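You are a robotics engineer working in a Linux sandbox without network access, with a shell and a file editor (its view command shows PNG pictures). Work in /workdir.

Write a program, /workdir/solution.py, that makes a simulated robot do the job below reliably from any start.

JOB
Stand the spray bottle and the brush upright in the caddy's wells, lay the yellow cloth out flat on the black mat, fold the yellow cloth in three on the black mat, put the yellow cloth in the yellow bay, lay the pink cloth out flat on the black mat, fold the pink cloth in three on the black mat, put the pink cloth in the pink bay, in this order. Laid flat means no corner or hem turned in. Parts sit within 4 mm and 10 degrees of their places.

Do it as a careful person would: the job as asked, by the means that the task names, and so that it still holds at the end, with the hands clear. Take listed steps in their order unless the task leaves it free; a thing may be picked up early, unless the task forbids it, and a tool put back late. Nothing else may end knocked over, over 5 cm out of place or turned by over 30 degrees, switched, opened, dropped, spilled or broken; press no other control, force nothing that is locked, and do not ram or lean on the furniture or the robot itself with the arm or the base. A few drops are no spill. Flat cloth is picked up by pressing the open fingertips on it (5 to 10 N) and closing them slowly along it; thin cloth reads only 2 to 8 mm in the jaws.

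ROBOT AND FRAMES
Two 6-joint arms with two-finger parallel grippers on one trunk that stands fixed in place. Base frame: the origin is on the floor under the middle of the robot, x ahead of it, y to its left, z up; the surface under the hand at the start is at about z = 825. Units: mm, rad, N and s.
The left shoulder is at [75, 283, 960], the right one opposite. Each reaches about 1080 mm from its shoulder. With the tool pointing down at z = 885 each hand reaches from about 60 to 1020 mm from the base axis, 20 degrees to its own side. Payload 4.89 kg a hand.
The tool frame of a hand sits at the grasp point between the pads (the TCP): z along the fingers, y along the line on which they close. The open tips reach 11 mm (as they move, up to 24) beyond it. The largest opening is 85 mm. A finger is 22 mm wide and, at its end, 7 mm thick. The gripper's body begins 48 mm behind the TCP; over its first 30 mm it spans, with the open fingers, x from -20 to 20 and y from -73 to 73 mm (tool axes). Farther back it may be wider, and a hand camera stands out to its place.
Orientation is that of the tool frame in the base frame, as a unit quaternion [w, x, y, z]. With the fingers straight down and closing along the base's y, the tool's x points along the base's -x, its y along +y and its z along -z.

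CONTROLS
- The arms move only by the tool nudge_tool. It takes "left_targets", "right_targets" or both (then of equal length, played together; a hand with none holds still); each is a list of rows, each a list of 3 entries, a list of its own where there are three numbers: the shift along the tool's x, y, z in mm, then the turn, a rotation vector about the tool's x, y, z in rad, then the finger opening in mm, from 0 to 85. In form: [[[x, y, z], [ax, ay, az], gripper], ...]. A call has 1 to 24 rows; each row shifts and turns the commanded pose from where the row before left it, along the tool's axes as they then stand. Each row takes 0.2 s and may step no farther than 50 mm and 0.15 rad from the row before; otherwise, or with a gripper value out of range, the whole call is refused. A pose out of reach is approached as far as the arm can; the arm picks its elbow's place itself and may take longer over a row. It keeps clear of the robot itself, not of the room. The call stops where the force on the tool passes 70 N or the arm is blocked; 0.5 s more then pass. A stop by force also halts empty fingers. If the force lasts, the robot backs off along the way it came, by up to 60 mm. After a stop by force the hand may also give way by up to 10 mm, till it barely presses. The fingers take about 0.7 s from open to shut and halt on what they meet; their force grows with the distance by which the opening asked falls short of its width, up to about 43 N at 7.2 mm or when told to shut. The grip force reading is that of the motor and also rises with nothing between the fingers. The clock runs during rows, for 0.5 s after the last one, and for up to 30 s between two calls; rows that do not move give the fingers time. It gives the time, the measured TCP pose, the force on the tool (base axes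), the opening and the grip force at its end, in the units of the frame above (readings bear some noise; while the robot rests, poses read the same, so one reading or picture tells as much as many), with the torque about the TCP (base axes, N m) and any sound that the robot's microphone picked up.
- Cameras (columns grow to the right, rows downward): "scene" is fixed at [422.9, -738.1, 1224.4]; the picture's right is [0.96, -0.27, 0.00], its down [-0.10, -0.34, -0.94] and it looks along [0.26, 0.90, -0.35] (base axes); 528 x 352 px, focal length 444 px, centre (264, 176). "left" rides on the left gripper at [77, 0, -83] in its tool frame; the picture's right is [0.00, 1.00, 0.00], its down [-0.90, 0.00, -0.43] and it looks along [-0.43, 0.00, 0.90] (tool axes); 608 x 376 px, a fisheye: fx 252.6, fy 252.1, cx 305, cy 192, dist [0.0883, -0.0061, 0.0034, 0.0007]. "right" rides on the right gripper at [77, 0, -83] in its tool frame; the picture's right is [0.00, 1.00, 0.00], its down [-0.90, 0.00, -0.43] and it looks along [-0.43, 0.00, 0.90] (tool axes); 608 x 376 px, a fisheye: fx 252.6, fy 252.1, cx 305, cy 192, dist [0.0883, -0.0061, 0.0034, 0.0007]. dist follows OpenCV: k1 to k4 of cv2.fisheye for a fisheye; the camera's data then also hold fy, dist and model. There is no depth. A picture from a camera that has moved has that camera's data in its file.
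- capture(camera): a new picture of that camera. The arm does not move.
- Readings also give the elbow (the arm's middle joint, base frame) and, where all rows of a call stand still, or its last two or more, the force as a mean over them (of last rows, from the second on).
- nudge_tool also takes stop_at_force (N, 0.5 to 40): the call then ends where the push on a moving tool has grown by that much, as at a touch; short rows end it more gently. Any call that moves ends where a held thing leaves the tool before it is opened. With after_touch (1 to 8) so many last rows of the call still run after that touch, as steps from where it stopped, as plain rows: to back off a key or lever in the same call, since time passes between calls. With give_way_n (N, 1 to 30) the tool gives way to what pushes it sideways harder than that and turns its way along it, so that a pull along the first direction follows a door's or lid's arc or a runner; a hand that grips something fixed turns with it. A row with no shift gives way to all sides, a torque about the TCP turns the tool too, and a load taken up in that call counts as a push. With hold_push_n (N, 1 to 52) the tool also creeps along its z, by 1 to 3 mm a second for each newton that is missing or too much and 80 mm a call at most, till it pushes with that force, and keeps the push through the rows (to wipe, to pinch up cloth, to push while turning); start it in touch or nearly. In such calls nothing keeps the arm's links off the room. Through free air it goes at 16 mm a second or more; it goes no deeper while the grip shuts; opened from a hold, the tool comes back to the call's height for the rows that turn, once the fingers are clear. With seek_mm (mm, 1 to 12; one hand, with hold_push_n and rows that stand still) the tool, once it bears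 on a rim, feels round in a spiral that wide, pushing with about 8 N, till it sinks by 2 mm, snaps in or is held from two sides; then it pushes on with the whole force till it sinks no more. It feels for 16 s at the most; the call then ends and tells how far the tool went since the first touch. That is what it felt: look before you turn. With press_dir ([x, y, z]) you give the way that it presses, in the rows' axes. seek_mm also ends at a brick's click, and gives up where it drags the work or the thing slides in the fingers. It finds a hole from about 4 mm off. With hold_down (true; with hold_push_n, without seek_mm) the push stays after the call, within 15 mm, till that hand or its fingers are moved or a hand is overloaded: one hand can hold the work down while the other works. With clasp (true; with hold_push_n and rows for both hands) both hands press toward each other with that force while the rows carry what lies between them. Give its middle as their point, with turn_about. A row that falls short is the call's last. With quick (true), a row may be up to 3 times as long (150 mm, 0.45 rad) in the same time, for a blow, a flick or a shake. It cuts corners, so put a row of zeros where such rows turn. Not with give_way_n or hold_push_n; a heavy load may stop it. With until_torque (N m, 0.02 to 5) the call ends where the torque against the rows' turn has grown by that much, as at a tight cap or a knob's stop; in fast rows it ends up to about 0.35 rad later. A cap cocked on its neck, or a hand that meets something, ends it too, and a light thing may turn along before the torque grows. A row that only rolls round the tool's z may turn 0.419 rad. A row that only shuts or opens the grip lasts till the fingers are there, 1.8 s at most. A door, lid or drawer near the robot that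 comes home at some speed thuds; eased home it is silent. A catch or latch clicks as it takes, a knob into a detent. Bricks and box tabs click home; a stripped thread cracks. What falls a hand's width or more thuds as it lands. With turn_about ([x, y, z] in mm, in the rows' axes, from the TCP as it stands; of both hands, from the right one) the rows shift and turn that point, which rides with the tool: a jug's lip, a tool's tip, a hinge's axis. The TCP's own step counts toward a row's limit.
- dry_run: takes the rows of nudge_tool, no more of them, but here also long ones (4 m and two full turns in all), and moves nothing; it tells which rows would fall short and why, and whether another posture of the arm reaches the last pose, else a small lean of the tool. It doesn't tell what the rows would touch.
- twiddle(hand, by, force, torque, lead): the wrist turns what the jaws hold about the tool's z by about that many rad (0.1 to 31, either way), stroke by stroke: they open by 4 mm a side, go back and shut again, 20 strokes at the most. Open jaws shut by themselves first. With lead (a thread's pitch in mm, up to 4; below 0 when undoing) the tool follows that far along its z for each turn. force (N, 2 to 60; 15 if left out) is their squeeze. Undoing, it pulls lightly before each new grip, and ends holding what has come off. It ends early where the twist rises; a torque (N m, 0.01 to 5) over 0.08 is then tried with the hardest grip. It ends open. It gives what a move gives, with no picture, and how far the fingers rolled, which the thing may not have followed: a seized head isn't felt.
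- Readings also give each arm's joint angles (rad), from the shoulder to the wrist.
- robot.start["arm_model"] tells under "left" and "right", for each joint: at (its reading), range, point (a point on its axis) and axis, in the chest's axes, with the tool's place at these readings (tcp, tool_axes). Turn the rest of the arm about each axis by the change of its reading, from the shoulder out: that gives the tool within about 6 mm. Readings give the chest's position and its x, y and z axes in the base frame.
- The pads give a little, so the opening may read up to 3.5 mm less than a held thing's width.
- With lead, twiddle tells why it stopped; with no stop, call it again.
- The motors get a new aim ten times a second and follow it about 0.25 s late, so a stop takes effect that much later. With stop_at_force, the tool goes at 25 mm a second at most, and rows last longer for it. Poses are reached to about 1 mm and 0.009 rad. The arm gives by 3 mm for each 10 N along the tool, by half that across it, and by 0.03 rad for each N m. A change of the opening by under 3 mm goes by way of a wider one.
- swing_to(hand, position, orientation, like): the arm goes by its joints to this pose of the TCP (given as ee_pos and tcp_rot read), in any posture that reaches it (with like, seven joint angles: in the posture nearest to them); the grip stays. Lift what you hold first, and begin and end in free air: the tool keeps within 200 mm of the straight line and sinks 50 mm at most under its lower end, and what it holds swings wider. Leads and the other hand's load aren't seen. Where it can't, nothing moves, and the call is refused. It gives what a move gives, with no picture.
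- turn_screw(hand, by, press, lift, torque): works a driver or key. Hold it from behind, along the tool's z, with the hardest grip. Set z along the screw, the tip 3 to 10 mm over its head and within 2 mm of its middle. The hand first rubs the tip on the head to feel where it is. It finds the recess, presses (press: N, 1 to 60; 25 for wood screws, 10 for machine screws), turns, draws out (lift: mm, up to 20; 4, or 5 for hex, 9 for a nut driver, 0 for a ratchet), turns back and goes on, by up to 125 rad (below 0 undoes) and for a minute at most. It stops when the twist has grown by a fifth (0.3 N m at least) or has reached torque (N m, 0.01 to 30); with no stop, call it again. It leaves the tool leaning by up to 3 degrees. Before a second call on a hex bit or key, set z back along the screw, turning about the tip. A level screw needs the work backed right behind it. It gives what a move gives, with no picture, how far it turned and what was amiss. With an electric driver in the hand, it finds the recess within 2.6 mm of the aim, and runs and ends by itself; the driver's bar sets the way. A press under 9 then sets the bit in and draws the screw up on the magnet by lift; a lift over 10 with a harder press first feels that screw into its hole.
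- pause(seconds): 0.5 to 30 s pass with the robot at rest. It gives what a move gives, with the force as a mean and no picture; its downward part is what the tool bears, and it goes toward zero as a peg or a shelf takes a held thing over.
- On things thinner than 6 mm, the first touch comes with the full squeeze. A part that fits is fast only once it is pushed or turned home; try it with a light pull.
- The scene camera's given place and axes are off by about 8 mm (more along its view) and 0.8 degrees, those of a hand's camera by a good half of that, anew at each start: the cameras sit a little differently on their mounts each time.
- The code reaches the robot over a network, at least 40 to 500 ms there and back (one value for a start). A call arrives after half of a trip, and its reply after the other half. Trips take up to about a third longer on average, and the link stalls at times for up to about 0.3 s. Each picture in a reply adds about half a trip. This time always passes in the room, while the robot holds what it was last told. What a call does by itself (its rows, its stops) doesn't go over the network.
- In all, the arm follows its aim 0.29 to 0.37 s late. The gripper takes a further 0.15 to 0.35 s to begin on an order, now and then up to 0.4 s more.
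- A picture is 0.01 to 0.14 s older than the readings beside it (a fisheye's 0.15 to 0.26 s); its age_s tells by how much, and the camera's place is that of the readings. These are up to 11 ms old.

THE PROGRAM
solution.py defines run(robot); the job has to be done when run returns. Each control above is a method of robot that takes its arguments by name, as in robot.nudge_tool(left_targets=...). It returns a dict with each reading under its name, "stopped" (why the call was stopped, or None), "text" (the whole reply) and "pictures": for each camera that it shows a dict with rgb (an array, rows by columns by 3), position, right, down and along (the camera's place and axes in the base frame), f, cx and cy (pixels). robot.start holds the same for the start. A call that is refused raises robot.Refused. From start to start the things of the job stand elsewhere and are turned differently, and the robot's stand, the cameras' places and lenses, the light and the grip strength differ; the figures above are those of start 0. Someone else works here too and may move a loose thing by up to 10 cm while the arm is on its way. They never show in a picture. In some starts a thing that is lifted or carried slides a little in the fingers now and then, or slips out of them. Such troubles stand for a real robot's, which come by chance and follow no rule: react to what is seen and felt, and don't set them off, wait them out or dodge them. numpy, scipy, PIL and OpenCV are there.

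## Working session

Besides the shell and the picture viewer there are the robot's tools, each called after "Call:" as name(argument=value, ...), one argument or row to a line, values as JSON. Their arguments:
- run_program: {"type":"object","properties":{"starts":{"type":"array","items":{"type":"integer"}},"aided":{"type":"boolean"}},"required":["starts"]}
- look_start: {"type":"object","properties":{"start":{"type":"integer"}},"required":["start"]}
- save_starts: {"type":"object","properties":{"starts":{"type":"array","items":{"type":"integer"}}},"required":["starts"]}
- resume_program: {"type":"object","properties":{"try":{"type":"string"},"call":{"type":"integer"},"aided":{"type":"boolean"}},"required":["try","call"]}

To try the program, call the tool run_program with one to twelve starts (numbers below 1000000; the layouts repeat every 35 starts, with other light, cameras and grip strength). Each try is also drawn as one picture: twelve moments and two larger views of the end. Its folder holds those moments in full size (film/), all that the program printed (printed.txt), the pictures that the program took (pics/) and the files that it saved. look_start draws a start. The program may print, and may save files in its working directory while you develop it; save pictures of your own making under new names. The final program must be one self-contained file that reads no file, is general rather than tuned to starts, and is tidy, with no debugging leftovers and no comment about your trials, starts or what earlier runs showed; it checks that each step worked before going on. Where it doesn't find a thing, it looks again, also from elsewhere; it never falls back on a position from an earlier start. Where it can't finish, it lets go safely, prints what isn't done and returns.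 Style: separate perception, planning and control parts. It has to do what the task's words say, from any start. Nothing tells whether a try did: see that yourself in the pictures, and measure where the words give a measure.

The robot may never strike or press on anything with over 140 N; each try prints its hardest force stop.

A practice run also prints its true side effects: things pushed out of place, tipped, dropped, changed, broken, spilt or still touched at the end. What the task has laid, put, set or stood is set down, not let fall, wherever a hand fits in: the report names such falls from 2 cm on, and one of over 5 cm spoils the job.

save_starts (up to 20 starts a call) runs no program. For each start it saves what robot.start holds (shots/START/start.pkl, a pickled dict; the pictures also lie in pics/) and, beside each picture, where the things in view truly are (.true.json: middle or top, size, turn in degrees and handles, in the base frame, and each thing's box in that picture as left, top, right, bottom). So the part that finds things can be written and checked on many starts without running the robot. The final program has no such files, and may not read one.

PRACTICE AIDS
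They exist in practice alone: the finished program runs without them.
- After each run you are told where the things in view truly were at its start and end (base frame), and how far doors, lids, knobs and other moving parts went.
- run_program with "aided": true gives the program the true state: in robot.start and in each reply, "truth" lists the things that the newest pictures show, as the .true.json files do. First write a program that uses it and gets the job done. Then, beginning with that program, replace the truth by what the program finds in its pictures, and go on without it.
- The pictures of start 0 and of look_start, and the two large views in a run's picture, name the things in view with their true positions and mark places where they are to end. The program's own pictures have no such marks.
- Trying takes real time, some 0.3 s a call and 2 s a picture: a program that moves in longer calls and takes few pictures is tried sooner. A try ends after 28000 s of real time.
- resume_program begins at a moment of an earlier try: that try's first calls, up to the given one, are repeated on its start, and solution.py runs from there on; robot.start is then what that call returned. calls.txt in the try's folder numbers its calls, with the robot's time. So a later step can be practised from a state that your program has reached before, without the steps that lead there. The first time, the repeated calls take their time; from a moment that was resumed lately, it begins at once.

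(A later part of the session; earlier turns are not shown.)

```bash
cd /workdir && ls && wc -l src/*.py dev/*.py && cat dev/b.sh && cat src/10_geometry.py src/20_camera.py
```

```text
__pycache__
dev
old
pics
runs
shots
solution.py
src
start0
   112 src/10_geometry.py
   169 src/20_camera.py
   205 src/21_cloth.py
   180 src/22_things.py
   107 src/30_arms.py
    87 src/31_holds.py
   228 src/32_grips.py
   111 src/40_control.py
    60 src/41_bench.py
    68 src/42_thing_hand.py
   250 src/43_cloth_hands.py
    64 src/50_scene.py
   156 src/51_things_job.py
   231 src/52_cloth_job.py
    15 dev/after.py
    10 dev/bays.py
    37 dev/cam.py
    85 dev/dbg.py
    33 dev/e1.py
    16 dev/e10.py
    21 dev/e11.py
    20 dev/e12.py
    38 dev/e13.py
    25 dev/e14.py
    17 dev/e2.py
    38 dev/e3.py
    51 dev/e4.py
    53 dev/e5.py
    19 dev/e6.py
    28 dev/e7.py
    51 dev/e8.py
   135 dev/e9.py
     8 dev/ed.py
    92 dev/fake.py
    66 dev/lib0.py
    84 dev/lib1.py
    14 dev/load.py
    12 dev/mont.py
    10 dev/pick.py
    15 dev/pinchstat.py
    10 dev/sn.py
     8 dev/snaps.py
    16 dev/summ.py
     9 dev/summ2.py
    12 dev/t1.py
     4 dev/t2.py
    12 dev/t3.py
    12 dev/tops.py
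    37 dev/x1.py
    61 dev/x2.py
    31 dev/x3.py
   124 dev/x4.py
    11 dev/x5.py
  3368 total
#!/bin/bash
cd /workdir; dev/build.sh src/[0-9]*.py "$@"
from collections import namedtuple
from itertools import permutations, product

import cv2
import numpy as np
from scipy.ndimage import gaussian_filter1d, map_coordinates
from scipy.optimize import least_squares
from scipy.spatial.transform import Rotation

# ----------------------------------------------------------------------------
# Known sizes (mm) and shared geometry
# ----------------------------------------------------------------------------

LEFT, RIGHT = HANDS = ("left", "right")
OTHER = {LEFT: RIGHT, RIGHT: LEFT}
TABLE_Z = 825.0
MAT_SIDE, MAT_THICKNESS = 306.0, 2.0
TABLE_EDGE = -165.0             # on the mat's two sides toward the robot, from its middle
CLOTH_SIDE = 246.0
CADDY_SIZE, CADDY_FLOOR, WALL_HEIGHT, WELL_DEPTH = np.array([244.0, 338.0]), 4.0, 22.0, 24.5
BAYS = {"yellow": np.array([-60.0, 25.0]), "pink": np.array([60.0, 25.0])}      # in the caddy's frame
BAY_SIZE = np.array([114.0, 280.0])
TIP = 24.0                      # nearly shut fingertips reach this far beyond the TCP
OPEN = 85.0
UP = np.array([0.0, 0.0, 1.0])
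U, V = np.eye(2)

deg = np.radians
UPRIGHT = np.zeros(2)

# The place of a hand's shut fingertips, the heading that its camera looks toward, its opening and
# the lean of its fingers (a level vector: the way they point, as long as the angle). None: as before.
Pose = namedtuple("Pose", "p yaw grip lean", defaults=(None,) * 4)


class Failed(Exception):
    """A step that could not be done."""


def unit(v):
    v = np.asarray(v, float)
    return v / max(np.linalg.norm(v), 1e-9)


def norm(v):
    return np.linalg.norm(v, axis=-1)


def cross2(a, b):
    return a[..., 0] * b[..., 1] - a[..., 1] * b[..., 0]


def perp(v):
    return np.array([-v[1], v[0]])


def heading(v):
    return np.arctan2(v[1], v[0])


def direction(angle):
    return np.array([np.cos(angle), np.sin(angle)])


def turned(v, angle):
    return v * np.cos(angle) + perp(v) * np.sin(angle)


def wrap(angle, around=0.0, period=2 * np.pi):
    return around + (angle - around + period / 2) % period - period / 2


def spin(angle):
    return Rotation.from_euler("z", angle).as_matrix()


def tool_axes(pose):
    tilt = Rotation.from_rotvec([pose.lean[1], -pose.lean[0], 0.0]).as_matrix()
    return tilt @ spin(pose.yaw) @ np.diag([-1.0, 1.0, -1.0])


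def tcp(pose):
    return pose.p - TIP * tool_axes(pose)[:, 2]


def yaw_and_lean(axes):
    lean = unit(axes[:2, 2]) * np.arccos(np.clip(-axes[2, 2], -1, 1))
    level = Rotation.from_rotvec([lean[1], -lean[0], 0.0]).as_matrix().T @ axes
    return heading(-level[:, 0]), lean


def blend(a, b, t):
    return Pose(*(x + (y - x) * t for x, y in zip(a, b)))


class Frame:
    """A level frame: u and v lie along a surface, h is the height over it."""

    def __init__(self, origin, yaw):
        self.origin, self.yaw, self.axes = np.array(origin, float), yaw, spin(yaw)

    def world(self, uv, h=0.0):
        uv = np.asarray(uv, float)[..., :2]
        local = np.concatenate([uv, np.broadcast_to(h, uv.shape[:-1])[..., None]], -1)
        return self.origin + local @ self.axes.T

    def local(self, p):
        return (np.asarray(p, float) - self.origin) @ self.axes

    def along(self, uv):
        """A direction on the surface, in the base frame."""
        return self.axes[:, :2] @ uv


# ----------------------------------------------------------------------------
# Perception: cameras
# ----------------------------------------------------------------------------

class View:
    """A fisheye picture of a hand's camera with its projection."""

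    def __init__(self, picture, hand, opening, mount_error=np.zeros(6)):
        self.rgb, self.hand, self.opening = np.asarray(picture["rgb"], np.uint8), hand, opening
        self.focal = np.array([picture["f"], picture.get("fy", picture["f"])])
        self.centre = np.array([picture["cx"], picture["cy"]])
        self.dist = np.asarray(picture.get("dist", np.zeros(4)), float)
        self._given_place = np.array(picture["position"], float)
        self._given_axes = np.array([picture[k] for k in ("right", "down", "along")], float)
        self.correct(mount_error)

    def correct(self, mount_error):
        """Applies the camera's shift and turn on its mount, both in its own axes."""
        self.place = self._given_place + mount_error[:3] @ self._given_axes
        self.axes = Rotation.from_rotvec(mount_error[3:]).as_matrix().T @ self._given_axes

    def _bend(self, angle):
        return 1 + sum(k * angle ** (2 * i + 2) for i, k in enumerate(self.dist))

    def project(self, points):
        q = (np.asarray(points, float) - self.place) @ self.axes.T
        radius = np.maximum(np.hypot(q[..., 0], q[..., 1]), 1e-9)
        angle = np.arctan2(radius, q[..., 2])
        return q[..., :2] * (angle * self._bend(angle) / radius)[..., None] * self.focal + self.centre

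    def ray(self, pixels):
        m = (np.asarray(pixels, float) - self.centre) / self.focal
        bent = np.maximum(norm(m), 1e-9)
        angle = bent
        for _ in range(12):
            angle = bent / self._bend(angle)
        sideways = m * (np.sin(angle) / bent)[..., None]
        return np.concatenate([sideways, np.cos(angle)[..., None]], -1) @ self.axes

    def on_plane(self, pixels, z):
        ray = self.ray(pixels)
        return self.place + ray * (z - self.place[2]) / ray[..., 2:]

    def sees(self, pixels):
        """Whether pixels lie in the picture and clear of the hand's own fingers."""
        x, y = pixels[..., 0], pixels[..., 1]
        height, width = self.rgb.shape[:2]
        m = (pixels - self.centre) / self.focal
        inside = (x > 2) & (x < width - 3) & (y > 2) & (y < height - 3) & (norm(m) < 1.18)
        side, below = np.abs(m[..., 0]), m[..., 1] - 0.10
        gap = self.opening / 250.0
        finger = (below > 0) & (side > gap - 0.09) & (side < gap + 0.2 + 1.35 * below)
        return inside & ~finger & (below < 0.52)

    def sample(self, points, image):
        """The image's values where the points show, and whether they do."""
        pixels = self.project(points)
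        values = map_coordinates(image, [pixels[..., 1], pixels[..., 0]], order=1, mode="nearest")
        return values, self.sees(pixels)

    def grey(self):
        return cv2.cvtColor(self.rgb, cv2.COLOR_RGB2GRAY).astype(np.float32)

    def from_above(self, frame, grid, h=0.0):
        """The picture redrawn on a grid of a level plane, and where that is valid."""
        pixels = self.project(frame.world(grid, h)).astype(np.float32)
        return cv2.remap(self.rgb, pixels[..., 0], pixels[..., 1], cv2.INTER_CUBIC), self.sees(pixels)


def square_grid(centre, half, step):
    """Points of a square, as a picture seen from above: u to the right, v upward."""
    ticks = np.arange(-half + step / 2, half, step)
    return np.stack(np.meshgrid(centre[0] + ticks, centre[1] - ticks), -1)


def rectangle_rim(size, spacing, margin):
    """Points along a rectangle's sides, their outward normals and the sides' distances."""
    points, normals = [], []
    for k in range(4):
        normal = np.round(direction(k * np.pi / 2))
        out, along = size[k % 2] / 2, size[1 - k % 2] / 2 - margin
        for t in np.arange(-along, along + 1e-6, spacing):
            points.append(normal * out + perp(normal) * t)
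            normals.append(normal)
    return np.array(points), np.array(normals)


def find_edges(view, image, frame, points, normals, reach, least, h=0.0):
    """Pixels near the points where the image rises most along the normals, and which were found."""
    step = 0.25
    offsets = np.arange(-reach - 2, reach + 2 + step / 2, step)
    across = points[:, None] + normals[:, None] * offsets[:, None]
    profile, seen = view.sample(frame.world(across, np.reshape(h, (-1, 1))), image)
    slope = gaussian_filter1d(profile, 3, axis=1, order=1, mode="nearest")
    best = np.clip(np.argmax(slope[:, 8:-8], 1) + 8, 8, len(offsets) - 9)
    window = best[:, None] + np.arange(-8, 9)
    rows = np.arange(len(points))[:, None]
    weight = np.maximum(slope[rows, window] - 0.5 * slope[rows, best[:, None]], 0) + 1e-9
    found = (offsets[window] * weight).sum(1) / weight.sum(1)
    rise = profile[rows, window][:, -1] - profile[rows, window][:, 0]
    good = seen.all(1) & (rise > least) & (np.abs(found) < reach - step)
    return view.project(frame.world(points + normals * found[:, None], h)), good


# ----------------------------------------------------------------------------
# Perception: the mat, and the cameras' mounts measured on it
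# ----------------------------------------------------------------------------

def find_mat(views):
    """The frame of the dark square with a bright rim, roughly; None if there is none."""
    step, best = 4.0, (0.0, None)
    grid = square_grid((0, 0), 520, step)
    inner, outer = (int(round(s / step)) | 1 for s in (MAT_SIDE - 10, MAT_SIDE + 26))
    for yaw in deg(np.arange(-90, 0, 3.0)):
        frame = Frame([600, 0, TABLE_Z + MAT_THICKNESS], yaw)
        dark, bright, count = np.zeros((3,) + grid.shape[:2], np.float32)
        for view in views:
            rgb, seen = view.from_above(frame, grid)
            white = np.percentile(view.grey(), 85)
            value, spread = rgb.max(-1), np.ptp(rgb, axis=-1)
            dark += seen & (value < 0.6 * white) & (value > 0.08 * white) & (spread < 0.2 * white)
            bright += seen & (rgb.min(-1) > 0.6 * white)
            count += seen
        dark, bright = dark / np.maximum(count, 1), bright / np.maximum(count, 1)
        total = lambda image, size: cv2.boxFilter(image, -1, (size, size), normalize=False)
        rim = (total(bright, outer) - total(bright, inner + 4)) / (outer ** 2 - (inner + 4) ** 2)
        score = total(dark - bright, inner) / inner ** 2 + 0.5 * rim
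        index = np.unravel_index(np.argmax(score), score.shape)
        if score[index] > best[0]:
            best = (score[index], Frame(frame.world(grid[index]), yaw))
    return best[1] if best[0] > 0.85 else None


def fit_mounts(views, mat):
    """Fits the mat's place and both cameras' mount errors to the mat's edges in the views.

    Returns the mat's frame, the mount errors by hand and the edges' scatter in mm.
    """
    points, normals = rectangle_rim((MAT_SIDE, MAT_SIDE), 6.0, 12.0)
    images = [np.sqrt(view.grey()) for view in views]
    spread = np.r_[[4.0] * 3, [0.008] * 3]

    def unpack(x):
        mounts = {LEFT: x[4:10] * spread, RIGHT: x[10:16] * spread}
        for view in views:
            view.correct(mounts[view.hand])
        return Frame([x[0], x[1], mat.origin[2]], x[2] / 100), mounts

    def misses(x, edges):
        frame, _ = unpack(x)
        parts = []
        for view, (pixels, good) in zip(views, edges):
            at = view.on_plane(pixels[good], frame.origin[2])
            miss = (frame.local(at)[:, :2] * normals[good]).sum(1) - MAT_SIDE / 2
            scale = norm(at - view.place) ** 2 / (view.place[2] - frame.origin[2]) / 250
            parts.append(miss / scale - x[3])
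        return np.concatenate(parts)

    x = np.r_[mat.origin[:2], mat.yaw * 100, np.zeros(13)]
    for reach in (16.0, 6.0, 3.0, 2.0):
        frame, _ = unpack(x)
        edges = [find_edges(v, image, frame, points, normals, reach, 1.5) for v, image in zip(views, images)]
        x = least_squares(lambda x: np.r_[misses(x, edges), x[3], 0.3 * x[4:]], x,
                          loss="cauchy", f_scale=reach / 4).x
    left_over = misses(x, edges)
    frame, mounts = unpack(x)
    return frame, mounts, (np.median(np.abs(left_over)) if len(left_over) > 200 else np.inf)
```

```bash
cd /workdir && cat src/21_cloth.py
```

```text
# ----------------------------------------------------------------------------
# Perception: cloth
# ----------------------------------------------------------------------------

Dye = namedtuple("Dye", "hues saturation weights")
DYES = {"yellow": Dye((17, 35), 110, (0.5, 0.5, -1.0)), "pink": Dye((150, 179), 55, (1.0, -1.0, 0.0))}

# A point of the rim that sticks out; trust (0 to 1) tells how much it looks like a cut corner,
# and bends how crooked the rim is after and before it.
Corner = namedtuple("Corner", "at inward trust bends", defaults=((0.0, 0.0),))


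def colour_mask(rgb, colour):
    """Where the colour shows, out to half its strength at a blurred edge."""
    dye = DYES[colour]
    hue, saturation, value = cv2.split(cv2.cvtColor(rgb, cv2.COLOR_RGB2HSV))
    strength = cv2.GaussianBlur(rgb.astype(np.float32) @ np.float32(dye.weights), (0, 0), 1.0)
    right_hue = (hue > dye.hues[0]) & (hue < dye.hues[1]) & (value > 25)
    pure = cv2.morphologyEx((right_hue & (saturation > dye.saturation)).astype(np.uint8), cv2.MORPH_OPEN, disc(1))
    if not pure.any():
        return pure > 0
    core = cv2.erode(cv2.morphologyEx(pure, cv2.MORPH_CLOSE, disc(3)), disc(8))
    full = cv2.dilate(strength * pure, disc(7))
    rim = (cv2.dilate(pure, disc(4)) > 0) & (strength > 0.5 * full) & (strength > 0.25 * np.median(strength[pure > 0]))
    return rim | (core > 0)


def disc(radius):
    return cv2.getStructuringElement(cv2.MORPH_ELLIPSE, (2 * radius + 1,) * 2)


def fit_line(points):
    """Middle, direction (first to last point) and scatter of points along a line."""
    middle = points.mean(0)
    along = np.linalg.svd(points - middle, full_matrices=False)[2][0]
    along = along * np.sign(along @ (points[-1] - points[0]))
    return middle, along, cross2(points - middle, along).std()


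class Outline:
    """The rim of a cloth seen from above: points a millimetre apart, anticlockwise; and dark creases within it."""

    def __init__(self, points, hidden, creases):
        self.points, self.hidden, self.creases = points, hidden, creases
        twice = cross2(points, np.roll(points, -1, 0))
        self.area = twice.sum() / 2
        self.centre = ((points + np.roll(points, -1, 0)) * twice[:, None]).sum(0) / (3 * twice.sum())
        self.corners = self._corners()

    def rim_point(self, i):
        p, n = self.points, len(self.points)
        return Corner(p[i], unit(perp(p[(i + 15) % n] - p[i - 15])), 0.0)

    def _corners(self):
        p, n = self.points, len(self.points)
        before, after = p - np.roll(p, 9, 0), np.roll(p, -9, 0) - p
        turn = np.arctan2(cross2(before, after), (before * after).sum(1))
        corners = []
        for i in np.flatnonzero(turn > deg(25)):
            near = np.arange(i - 12, i + 13) % n
            if turn[i] == turn[near].max() and not self.hidden[near].any():
                inward = unit(perp(unit(p[(i + 20) % n] - p[(i + 3) % n]) + unit(p[i - 3] - p[i - 20])))
                bends = [fit_line(p[(i + s * np.arange(4, 60)) % n])[2] for s in (1, -1)]
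                corners.append(Corner(p[i], inward, (self._squareness(i, 18) + self._squareness(i, 40)) / 2, bends))
        return corners

    def _squareness(self, i, leg):
        """How well two straight hems of this length meet in a sharp right angle at point i."""
        p, n = self.points, len(self.points)
        (m0, d0, e0), (m1, d1, e1) = (fit_line(p[(i + s * np.arange(4, leg)) % n]) for s in (-1, 1))
        if abs(cross2(d0, d1)) < 0.3:
            return 0.0
        meet = m0 + d0 * cross2(m1 - m0, d1) / cross2(d0, d1)
        angle = np.arccos(np.clip(d0 @ d1, -1, 1))
        rounding = max(norm(p[np.arange(i - 8, i + 9) % n] - meet).min() - 1.5, 0)
        return np.exp(-((angle - np.pi / 2) / deg(20)) ** 2 - (rounding / 2.5) ** 2 - ((e0 + e1) * 15 / leg) ** 2)


def find_creases(rgb, rim):
    """The pixels within a contour that lie in narrow shadows."""
    inside = cv2.fillPoly(np.zeros(rgb.shape[:2], np.uint8), [rim], 1)
    red = cv2.GaussianBlur(rgb[..., 0].astype(np.float32), (0, 0), 2) * inside
    depth = cv2.morphologyEx(red, cv2.MORPH_BLACKHAT, disc(14))
    return (depth > 0.07 * np.median(red[inside > 0])) & (cv2.erode(inside, disc(6)) > 0)


def find_cloth(view, frame, colour, allowed, centre=(0, 0), half=270, h=1.0):
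    """The outline of the largest patch of the colour within allowed(u, v); None if there is none."""
    step = 0.5
    grid = square_grid(centre, half, step)
    rgb, seen = view.from_above(frame, grid, h)
    seen &= allowed(grid[..., 0], grid[..., 1])
    mask = colour_mask(rgb * seen[..., None], colour).astype(np.uint8)
    rims = cv2.findContours(mask, cv2.RETR_EXTERNAL, cv2.CHAIN_APPROX_NONE)[0]
    rim = max(rims, key=cv2.contourArea, default=None)
    if rim is None or cv2.contourArea(rim) * step ** 2 < 1500:
        return None
    cols, rows = rim[:, 0].T
    unseen = cv2.dilate(np.pad(~seen, 1, constant_values=True).astype(np.uint8), disc(3))[1:-1, 1:-1]
    points = gaussian_filter1d(grid[rows, cols], 1.5, axis=0, mode="wrap")
    length = np.r_[0, np.cumsum(norm(np.diff(points, axis=0)))]
    even = np.arange(0, length[-1], 1.0)
    hidden = np.interp(even, length, unseen[rows, cols]) > 0
    points = np.stack([np.interp(even, length, points[:, k]) for k in (0, 1)], 1)
    outline = Outline(points, hidden, grid[::2, ::2][find_creases(rgb, rim)[::2, ::2]])
    DEBUG_outline(rgb, grid, outline)
    return outline


class Box:
    """The rectangle that most of an outline follows; its axes a and b are those nearest u and v."""

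    def __init__(self, outline):
        p = outline.points[~outline.hidden]
        along = np.roll(p, -8, 0) - np.roll(p, 8, 0)
        headings = np.arctan2(along[:, 1], along[:, 0])
        angle = np.angle(np.exp(4j * headings).sum()) / 4
        for width in deg([20, 10, 5]):
            off = wrap(headings - angle, 0, np.pi / 2)
            angle += np.average(off, weights=np.exp(-(off / width) ** 2) + 1e-9)
        self.angle, self.axes = angle, np.array([direction(angle), perp(direction(angle))])
        limits = np.zeros((2, 2))
        for k, axis in enumerate(self.axes):
            for side, sign in enumerate((-1, 1)):
                facing = np.abs(wrap(headings - heading(perp(sign * axis)))) < deg(20)
                reach = (p[facing] if facing.sum() > 15 else p) @ axis * sign
                limits[k, side] = sign * np.percentile(reach, 65 if facing.sum() > 15 else 100)
        self.size = limits[:, 1] - limits[:, 0]
        self.centre = limits.mean(1) @ self.axes
        self.outline = outline

    def point(self, ab):
        return self.centre + np.asarray(ab, float) @ self.axes

    def corner(self, signs):
        return self.point(np.asarray(signs) * self.size / 2)

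    def inward(self, signs):
        return unit(-np.asarray(signs, float) @ self.axes)

    def missing(self, signs):
        """How far the cloth stays short of a corner of the box, along the diagonal."""
        return ((self.outline.points - self.corner(signs)) @ self.inward(signs)).min()

    def tip(self, signs):
        """The cloth's own corner nearest to one of the box; its trust is nil if the rim is blunt there."""
        near = [c for c in self.outline.corners if norm(c.at - self.corner(signs)) < 60]
        blunt = Corner(self.corner(signs) + self.missing(signs) * self.inward(signs), self.inward(signs), 0.0)
        return max(near + [blunt], key=lambda corner: corner.trust)

    def misfit(self):
        """How far the outline strays from the box at most."""
        outside = np.abs((self.outline.points - self.centre) @ self.axes.T) - self.size / 2
        return np.abs(outside.max(1)).max()

    def hem_point(self, k, side, across):
        """The point of the rim on one side along axis k, at a given place along the other."""
        local = (self.outline.points - self.centre) @ self.axes.T
        near = local[(local[:, k] * side > 0) & (np.abs(local[:, 1 - k] - across) < 8), k]
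        reach = np.median(near) if len(near) else side * self.size[k] / 2
        return self.centre + reach * self.axes[k] + across * self.axes[1 - k]

    def spread(self):
        """Whether the cloth lies open, though perhaps rumpled."""
        return self.outline.area > 0.87 * CLOTH_SIDE ** 2 and np.abs(self.size - CLOTH_SIDE).max() < 28

    def blunt_corners(self):
        return [signs for signs in BOX_CORNERS if self.tip(signs).trust < 0.3]

    def creased_at(self, signs):
        """Whether shadows on the cloth show a fold on top of it at a corner."""
        return (norm(self.outline.creases - self.corner(signs)) < 2 * self.missing(signs) + 25).sum() > 10

    def flat(self):
        """Whether the cloth lies on the mat at its full size, with straight hems and four sharp corners."""
        return (self.outline.area > 0.97 * CLOTH_SIDE ** 2 and np.abs(self.size - CLOTH_SIDE).max() < 6
                and self.misfit() < 6 and not self.blunt_corners() and max(map(self.missing, BOX_CORNERS)) < 5
                and np.abs(self.outline.points).max() < MAT_SIDE / 2 - 3 and abs(self.angle) < deg(8))

    def folded_to(self, width):
        return abs(self.size[0] - width) < 0.06 * width + 4 and abs(self.size[1] - CLOTH_SIDE) < 16 and self.misfit() < 11


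BOX_CORNERS = ((-1, -1), (1, -1), (1, 1), (-1, 1))

# A folded cloth in its bay: its middle, its size and its turn, in the bay's frame.
Strip = namedtuple("Strip", "centre size angle")


def find_strip(view, bay):
    """The folded cloth on a floor of its own colour, found by the shadow along its edges; None if none shows."""
    points, normals = rectangle_rim((72.0, 240.0), 4.0, 8.0)
    shadow = -100 * np.log(cv2.GaussianBlur(view.rgb[..., 0].astype(np.float32), (0, 0), 0.6) + 10)
    pixels, good = find_edges(view, shadow, bay, points, normals, 16.0, 5.0, 4.0)
    at, normals = bay.local(view.on_plane(pixels[good], bay.origin[2] + 4.0))[:, :2], normals[good]

    def misses(x):
        return (((at - x[:2]) @ spin(x[4] / 100)[:2, :2]) * normals).sum(1) - np.abs(normals) @ x[2:4] / 2
    x = least_squares(misses, [0.0, 0.0, 80.0, CLOTH_SIDE, 0.0], loss="cauchy", f_scale=2.0).x if good.sum() > 60 else None
    DEBUG_strip(view, pixels[good], x, good.mean(), x is not None and (np.abs(misses(x)) < 3).sum() / len(good))
    if x is None or (np.abs(misses(x)) < 3).sum() < 0.45 * len(good):
        return None
    return Strip(x[:2], x[2:4], x[4] / 100)
```

```bash
cd /workdir && cat src/22_things.py
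```

```text
# ----------------------------------------------------------------------------
# Perception: the caddy
# ----------------------------------------------------------------------------

def find_caddy(view):
    """The frame of the caddy's floor, found by its yellow and its pink bay; None if it isn't in view."""
    step, best = 4.0, (0.0, None)
    grid = square_grid((0, 0), 400, step)
    bay = tuple(int(round(s / step)) | 1 for s in BAY_SIZE)
    apart = int(round((BAYS["pink"] - BAYS["yellow"])[0] / step))
    for yaw in deg(np.arange(-90, 0, 3.0)):
        frame = Frame(np.r_[view.place[:2], TABLE_Z + CADDY_FLOOR], yaw)
        rgb, seen = view.from_above(frame, grid)
        yellow, pink = (cv2.blur(np.float32(colour_mask(rgb, colour) & seen), bay) for colour in BAYS)
        score = np.minimum(yellow[:, :-apart], pink[:, apart:]) + 0.2 * (yellow[:, :-apart] + pink[:, apart:])
        index = np.unravel_index(np.argmax(score), score.shape)
        if score[index] > best[0]:
            best = (score[index], Frame(frame.world(grid[index] - BAYS["yellow"]), yaw))
    return fit_caddy(view, best[1]) if best[0] > 0.8 else None


def fit_caddy(view, caddy):
    """Fits the caddy's frame to the edges of the bays' floors, or of the walls that hide them."""
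    rim, outward_normals = rectangle_rim(BAY_SIZE, 5.0, 8.0)
    points, normals = np.concatenate([rim + bay for bay in BAYS.values()]), np.tile(outward_normals, (2, 1))
    greyness = -cv2.GaussianBlur(np.ptp(view.rgb, axis=-1).astype(np.float32), (0, 0), 0.7)
    x = np.r_[caddy.origin[:2], caddy.yaw * 100, 0.0]

    def frame_of(x):
        return Frame([x[0], x[1], caddy.origin[2]], x[2] / 100)

    for reach in (14.0, 6.0, 3.0):
        frame = frame_of(x)
        behind_wall = ((frame.local(view.place)[:2] - points) * normals).sum(1) > 0
        h = np.where(behind_wall, WALL_HEIGHT, 0.0)
        pixels, good = find_edges(view, greyness, frame, points, normals, reach, 10.0, h)
        if min((np.abs(normals[good, k]) > 0).sum() for k in (0, 1)) < 20:
            return None
        at = view.on_plane(pixels[good], frame.origin[2] + h[good, None])

        def misses(x):
            return ((frame_of(x).local(at)[:, :2] - points[good]) * normals[good]).sum(1) - x[3]
        x = least_squares(lambda x: np.r_[misses(x), x[3]], x, loss="cauchy", f_scale=reach / 4).x
    DEBUG_caddy(misses(x), normals[good], points[good], x[3])
    return frame_of(x) if np.median(np.abs(misses(x))) < 1.2 else None


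def find_well(view, caddy, thing):
    """The middle of the floor of a thing's well, found by the bore's bright rim; None if that isn't seen."""
    normals = direction(deg(np.arange(0, 360, 10.0))).T
    circle = np.r_[thing.well, thing.bore / 2]
    for reach in (4.0, 2.0):
        pixels, good = find_edges(view, view.grey(), caddy, circle[:2] + circle[2] * normals, normals, reach, 6.0, WELL_DEPTH)
        if good.sum() < 20:
            return None
        at = caddy.local(view.on_plane(pixels[good], caddy.origin[2] + WELL_DEPTH))[:, :2]
        circle = least_squares(lambda c: norm(at - c[:2]) - c[2], circle, loss="cauchy", f_scale=0.5).x
    DEBUG_well(thing, circle, good)
    return caddy.world(circle[:2]) if abs(circle[2] - thing.bore / 2) < 1.5 else None


# ----------------------------------------------------------------------------
# Perception: the bottle and the brush
# ----------------------------------------------------------------------------

# Each is a stack of cylinders (from, to, radius, shade) with a well in the caddy's frame.
BLUE, DARK, PALE = (1.0, 0.0), (0.0, 1.0), (0.0, 0.0)
Thing = namedtuple("Thing", "name parts width length well bore")
BOTTLE = Thing("spray bottle", ((0, 20, 17.0, PALE), (20, 70, 17.0, BLUE), (70, 80, 17.0, PALE), (80, 86, 11.0, PALE),
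                                (86, 113, 9.3, BLUE)), 34.0, 114.0, np.array([-60.0, -144.0]), 35.5)
BRUSH = Thing("brush", ((0, 51, 7.5, BLUE), (51, 64, 7.5, PALE), (64, 73, 7.8, DARK), (73, 83, 9.0, DARK)),
              15.0, 85.0, np.array([60.0, -144.0]), 16.5)
THINGS = (BOTTLE, BRUSH)

# Where a thing is: the middle of its foot, the way to its head, and how well the pictures agree (0 to 1).
Sighting = namedtuple("Sighting", "foot axis match", defaults=(0.0,))


class Shades:
    """How blue and how dark each pixel of a view is, to compare with a thing's outline."""

    def __init__(self, view):
        rgb = view.rgb.astype(np.float32)
        least = rgb.min(-1)
        rgb /= np.median(rgb[(least >= np.percentile(least, 75)) & (least <= np.percentile(least, 95))], 0)
        red, green, blue = np.moveaxis(rgb, -1, 0)
        blueness = np.clip(((blue - np.maximum(red, 0.7 * green)) / (blue + red + 0.2) - 0.1) / 0.2, 0, 1)
        darkness = np.clip((0.55 - rgb.max(-1)) / 0.2, 0, 1) * (1 - blueness)
        rows, cols = np.indices(blueness.shape)
        self.view, self.maps, self.seen = view, np.dstack([blueness, darkness]), view.sees(np.dstack([cols, rows]))

    def blue_patches(self):
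        """The middle pixels of the patches of blue."""
        _, _, sizes, middles = cv2.connectedComponentsWithStats(np.uint8((self.maps[..., 0] > 0.5) & self.seen))
        return [middle for middle, size in zip(middles[1:], sizes[1:, cv2.CC_STAT_AREA]) if 15 < size < 9000]

    def _draw(self, thing, sighting, hidden_up_to):
        """A thing's shades and cover in a window of the picture, and that window."""
        foot, axis = sighting.foot, sighting.axis
        across = unit(np.cross(axis, [0.6, 0.0, 0.8]))
        ring = direction(deg(np.arange(0, 360, 15.0))).T @ np.array([across, np.cross(axis, across)])
        eye = (self.view.place - foot) @ axis
        parts = sorted(((max(low, hidden_up_to), high, radius, shade) for low, high, radius, shade in thing.parts
                        if high > hidden_up_to), key=lambda part: -abs((part[0] + part[1]) / 2 - eye))
        hulls = [self.view.project(np.concatenate([foot + end * axis + radius * ring for end in (low, high)]))
                 for low, high, radius, _ in parts]
        size = np.array(self.seen.shape[::-1])
        low, high = (np.clip(np.int32(edge), 0, size) for edge in (np.min(hulls, (0, 1)) - 5, np.max(hulls, (0, 1)) + 6))
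        if (high - low).min() < 4:
            return None, None
        fine = np.zeros((*(high - low)[::-1] * 4, 3), np.float32)
        for hull, part in zip(hulls, parts):
            cv2.fillConvexPoly(fine, cv2.convexHull(np.int32(((hull - low) * 4 + 1.5) * 16)), (*part[3], 1.0), shift=4)
        drawn = cv2.GaussianBlur(cv2.resize(fine, tuple(map(int, high - low)), interpolation=cv2.INTER_AREA), (0, 0), 0.7)
        return drawn, np.s_[low[1]:high[1], low[0]:high[0]]

    def match(self, thing, sighting, hidden_up_to=0.0):
        """How well the picture shows the thing at that place, from 0 to 1."""
        drawn, window = self._draw(thing, sighting, hidden_up_to)
        if drawn is None:
            return 0.0
        wanted, cover, shown = drawn[..., :2], drawn[..., 2], self.maps[window]
        seen = self.seen[window][..., None]
        near = cv2.dilate(cover, disc(3))
        weight = np.dstack([near, 0.8 * cover + 0.2 * near]) * seen
        both, either = ((weight * join(wanted, shown)).sum((0, 1)) for join in (np.minimum, np.maximum))
        amount = (wanted * seen).sum((0, 1))
        worst = (both / (either + 1))[amount > 0.2 * amount.max()].min(initial=1.0)
        in_view = amount.sum() / (wanted.sum() + 1)
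        return (both.sum() / (either.sum() + 5) * worst) ** 0.5 * min(1.0, in_view / 0.6)

    def strike_off(self, thing, sighting):
        """Leaves out the pixels of a thing that is known, so that it isn't taken for another."""
        drawn, window = self._draw(thing, sighting, 0.0)
        if drawn is not None:
            self.seen[window] &= cv2.dilate(drawn[..., 2], disc(2)) < 0.3


def climb(score, start, first_step, last_step):
    """The best point near start, by ever smaller steps along each axis."""
    best, value, step = np.array(start, float), score(np.array(start, float)), first_step
    steps = np.r_[np.eye(len(best)), -np.eye(len(best))]
    while step >= last_step:
        tries = [(score(point), point) for point in best + step * steps]
        better, point = max(tries, key=lambda option: option[0])
        if better > value:
            best, value = point, better
        else:
            step /= 2
    return best, value


def refine(shades, thing, sighting, first_step=4.0, last_step=0.25):
    """The sighting, shifted on the table (and turned, if it lies) to agree best with these views."""
    def moved(x):
        turn = spin(x[2] / thing.length * 2) if len(x) > 2 else np.eye(3)
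        half = sighting.axis * thing.length / 2
        return Sighting(sighting.foot + np.r_[x[:2], 0.0] + half - turn @ half, turn @ sighting.axis)
    x, match = climb(lambda x: np.mean([s.match(thing, moved(x)) for s in shades]),
                     np.zeros(2 if sighting.axis[2] > 0.5 else 3), first_step, last_step)
    return moved(x)._replace(match=match)


def find_thing(shades, thing, floor_at):
    """The best sighting of a thing, standing or lying; floor_at(p) is the table's height, None off it."""
    guesses = []
    for pixel in shades.blue_patches():
        for low, high, _, shade in thing.parts:
            for axis in [UP] + [np.r_[direction(a), 0.0] for a in deg(np.arange(0, 360, 20.0))] if shade == BLUE else []:
                rise = (low + high) / 2 if axis[2] else thing.width / 2
                floor = floor_at(shades.view.on_plane(pixel, TABLE_Z + rise))
                if floor is not None:
                    guess = Sighting(shades.view.on_plane(pixel, floor + rise) - (low + high) / 2 * axis, axis)
                    guesses.append(guess._replace(match=shades.match(thing, guess)))
    guesses.sort(key=lambda guess: -guess.match)
    best = [g for g in guesses if g.axis[2]][:3] + [g for g in guesses if not g.axis[2]][:2]
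    return max((refine([shades], thing, guess, last_step=1.0) for guess in best),
               key=lambda sighting: sighting.match + 0.05 * sighting.axis[2], default=None)
```

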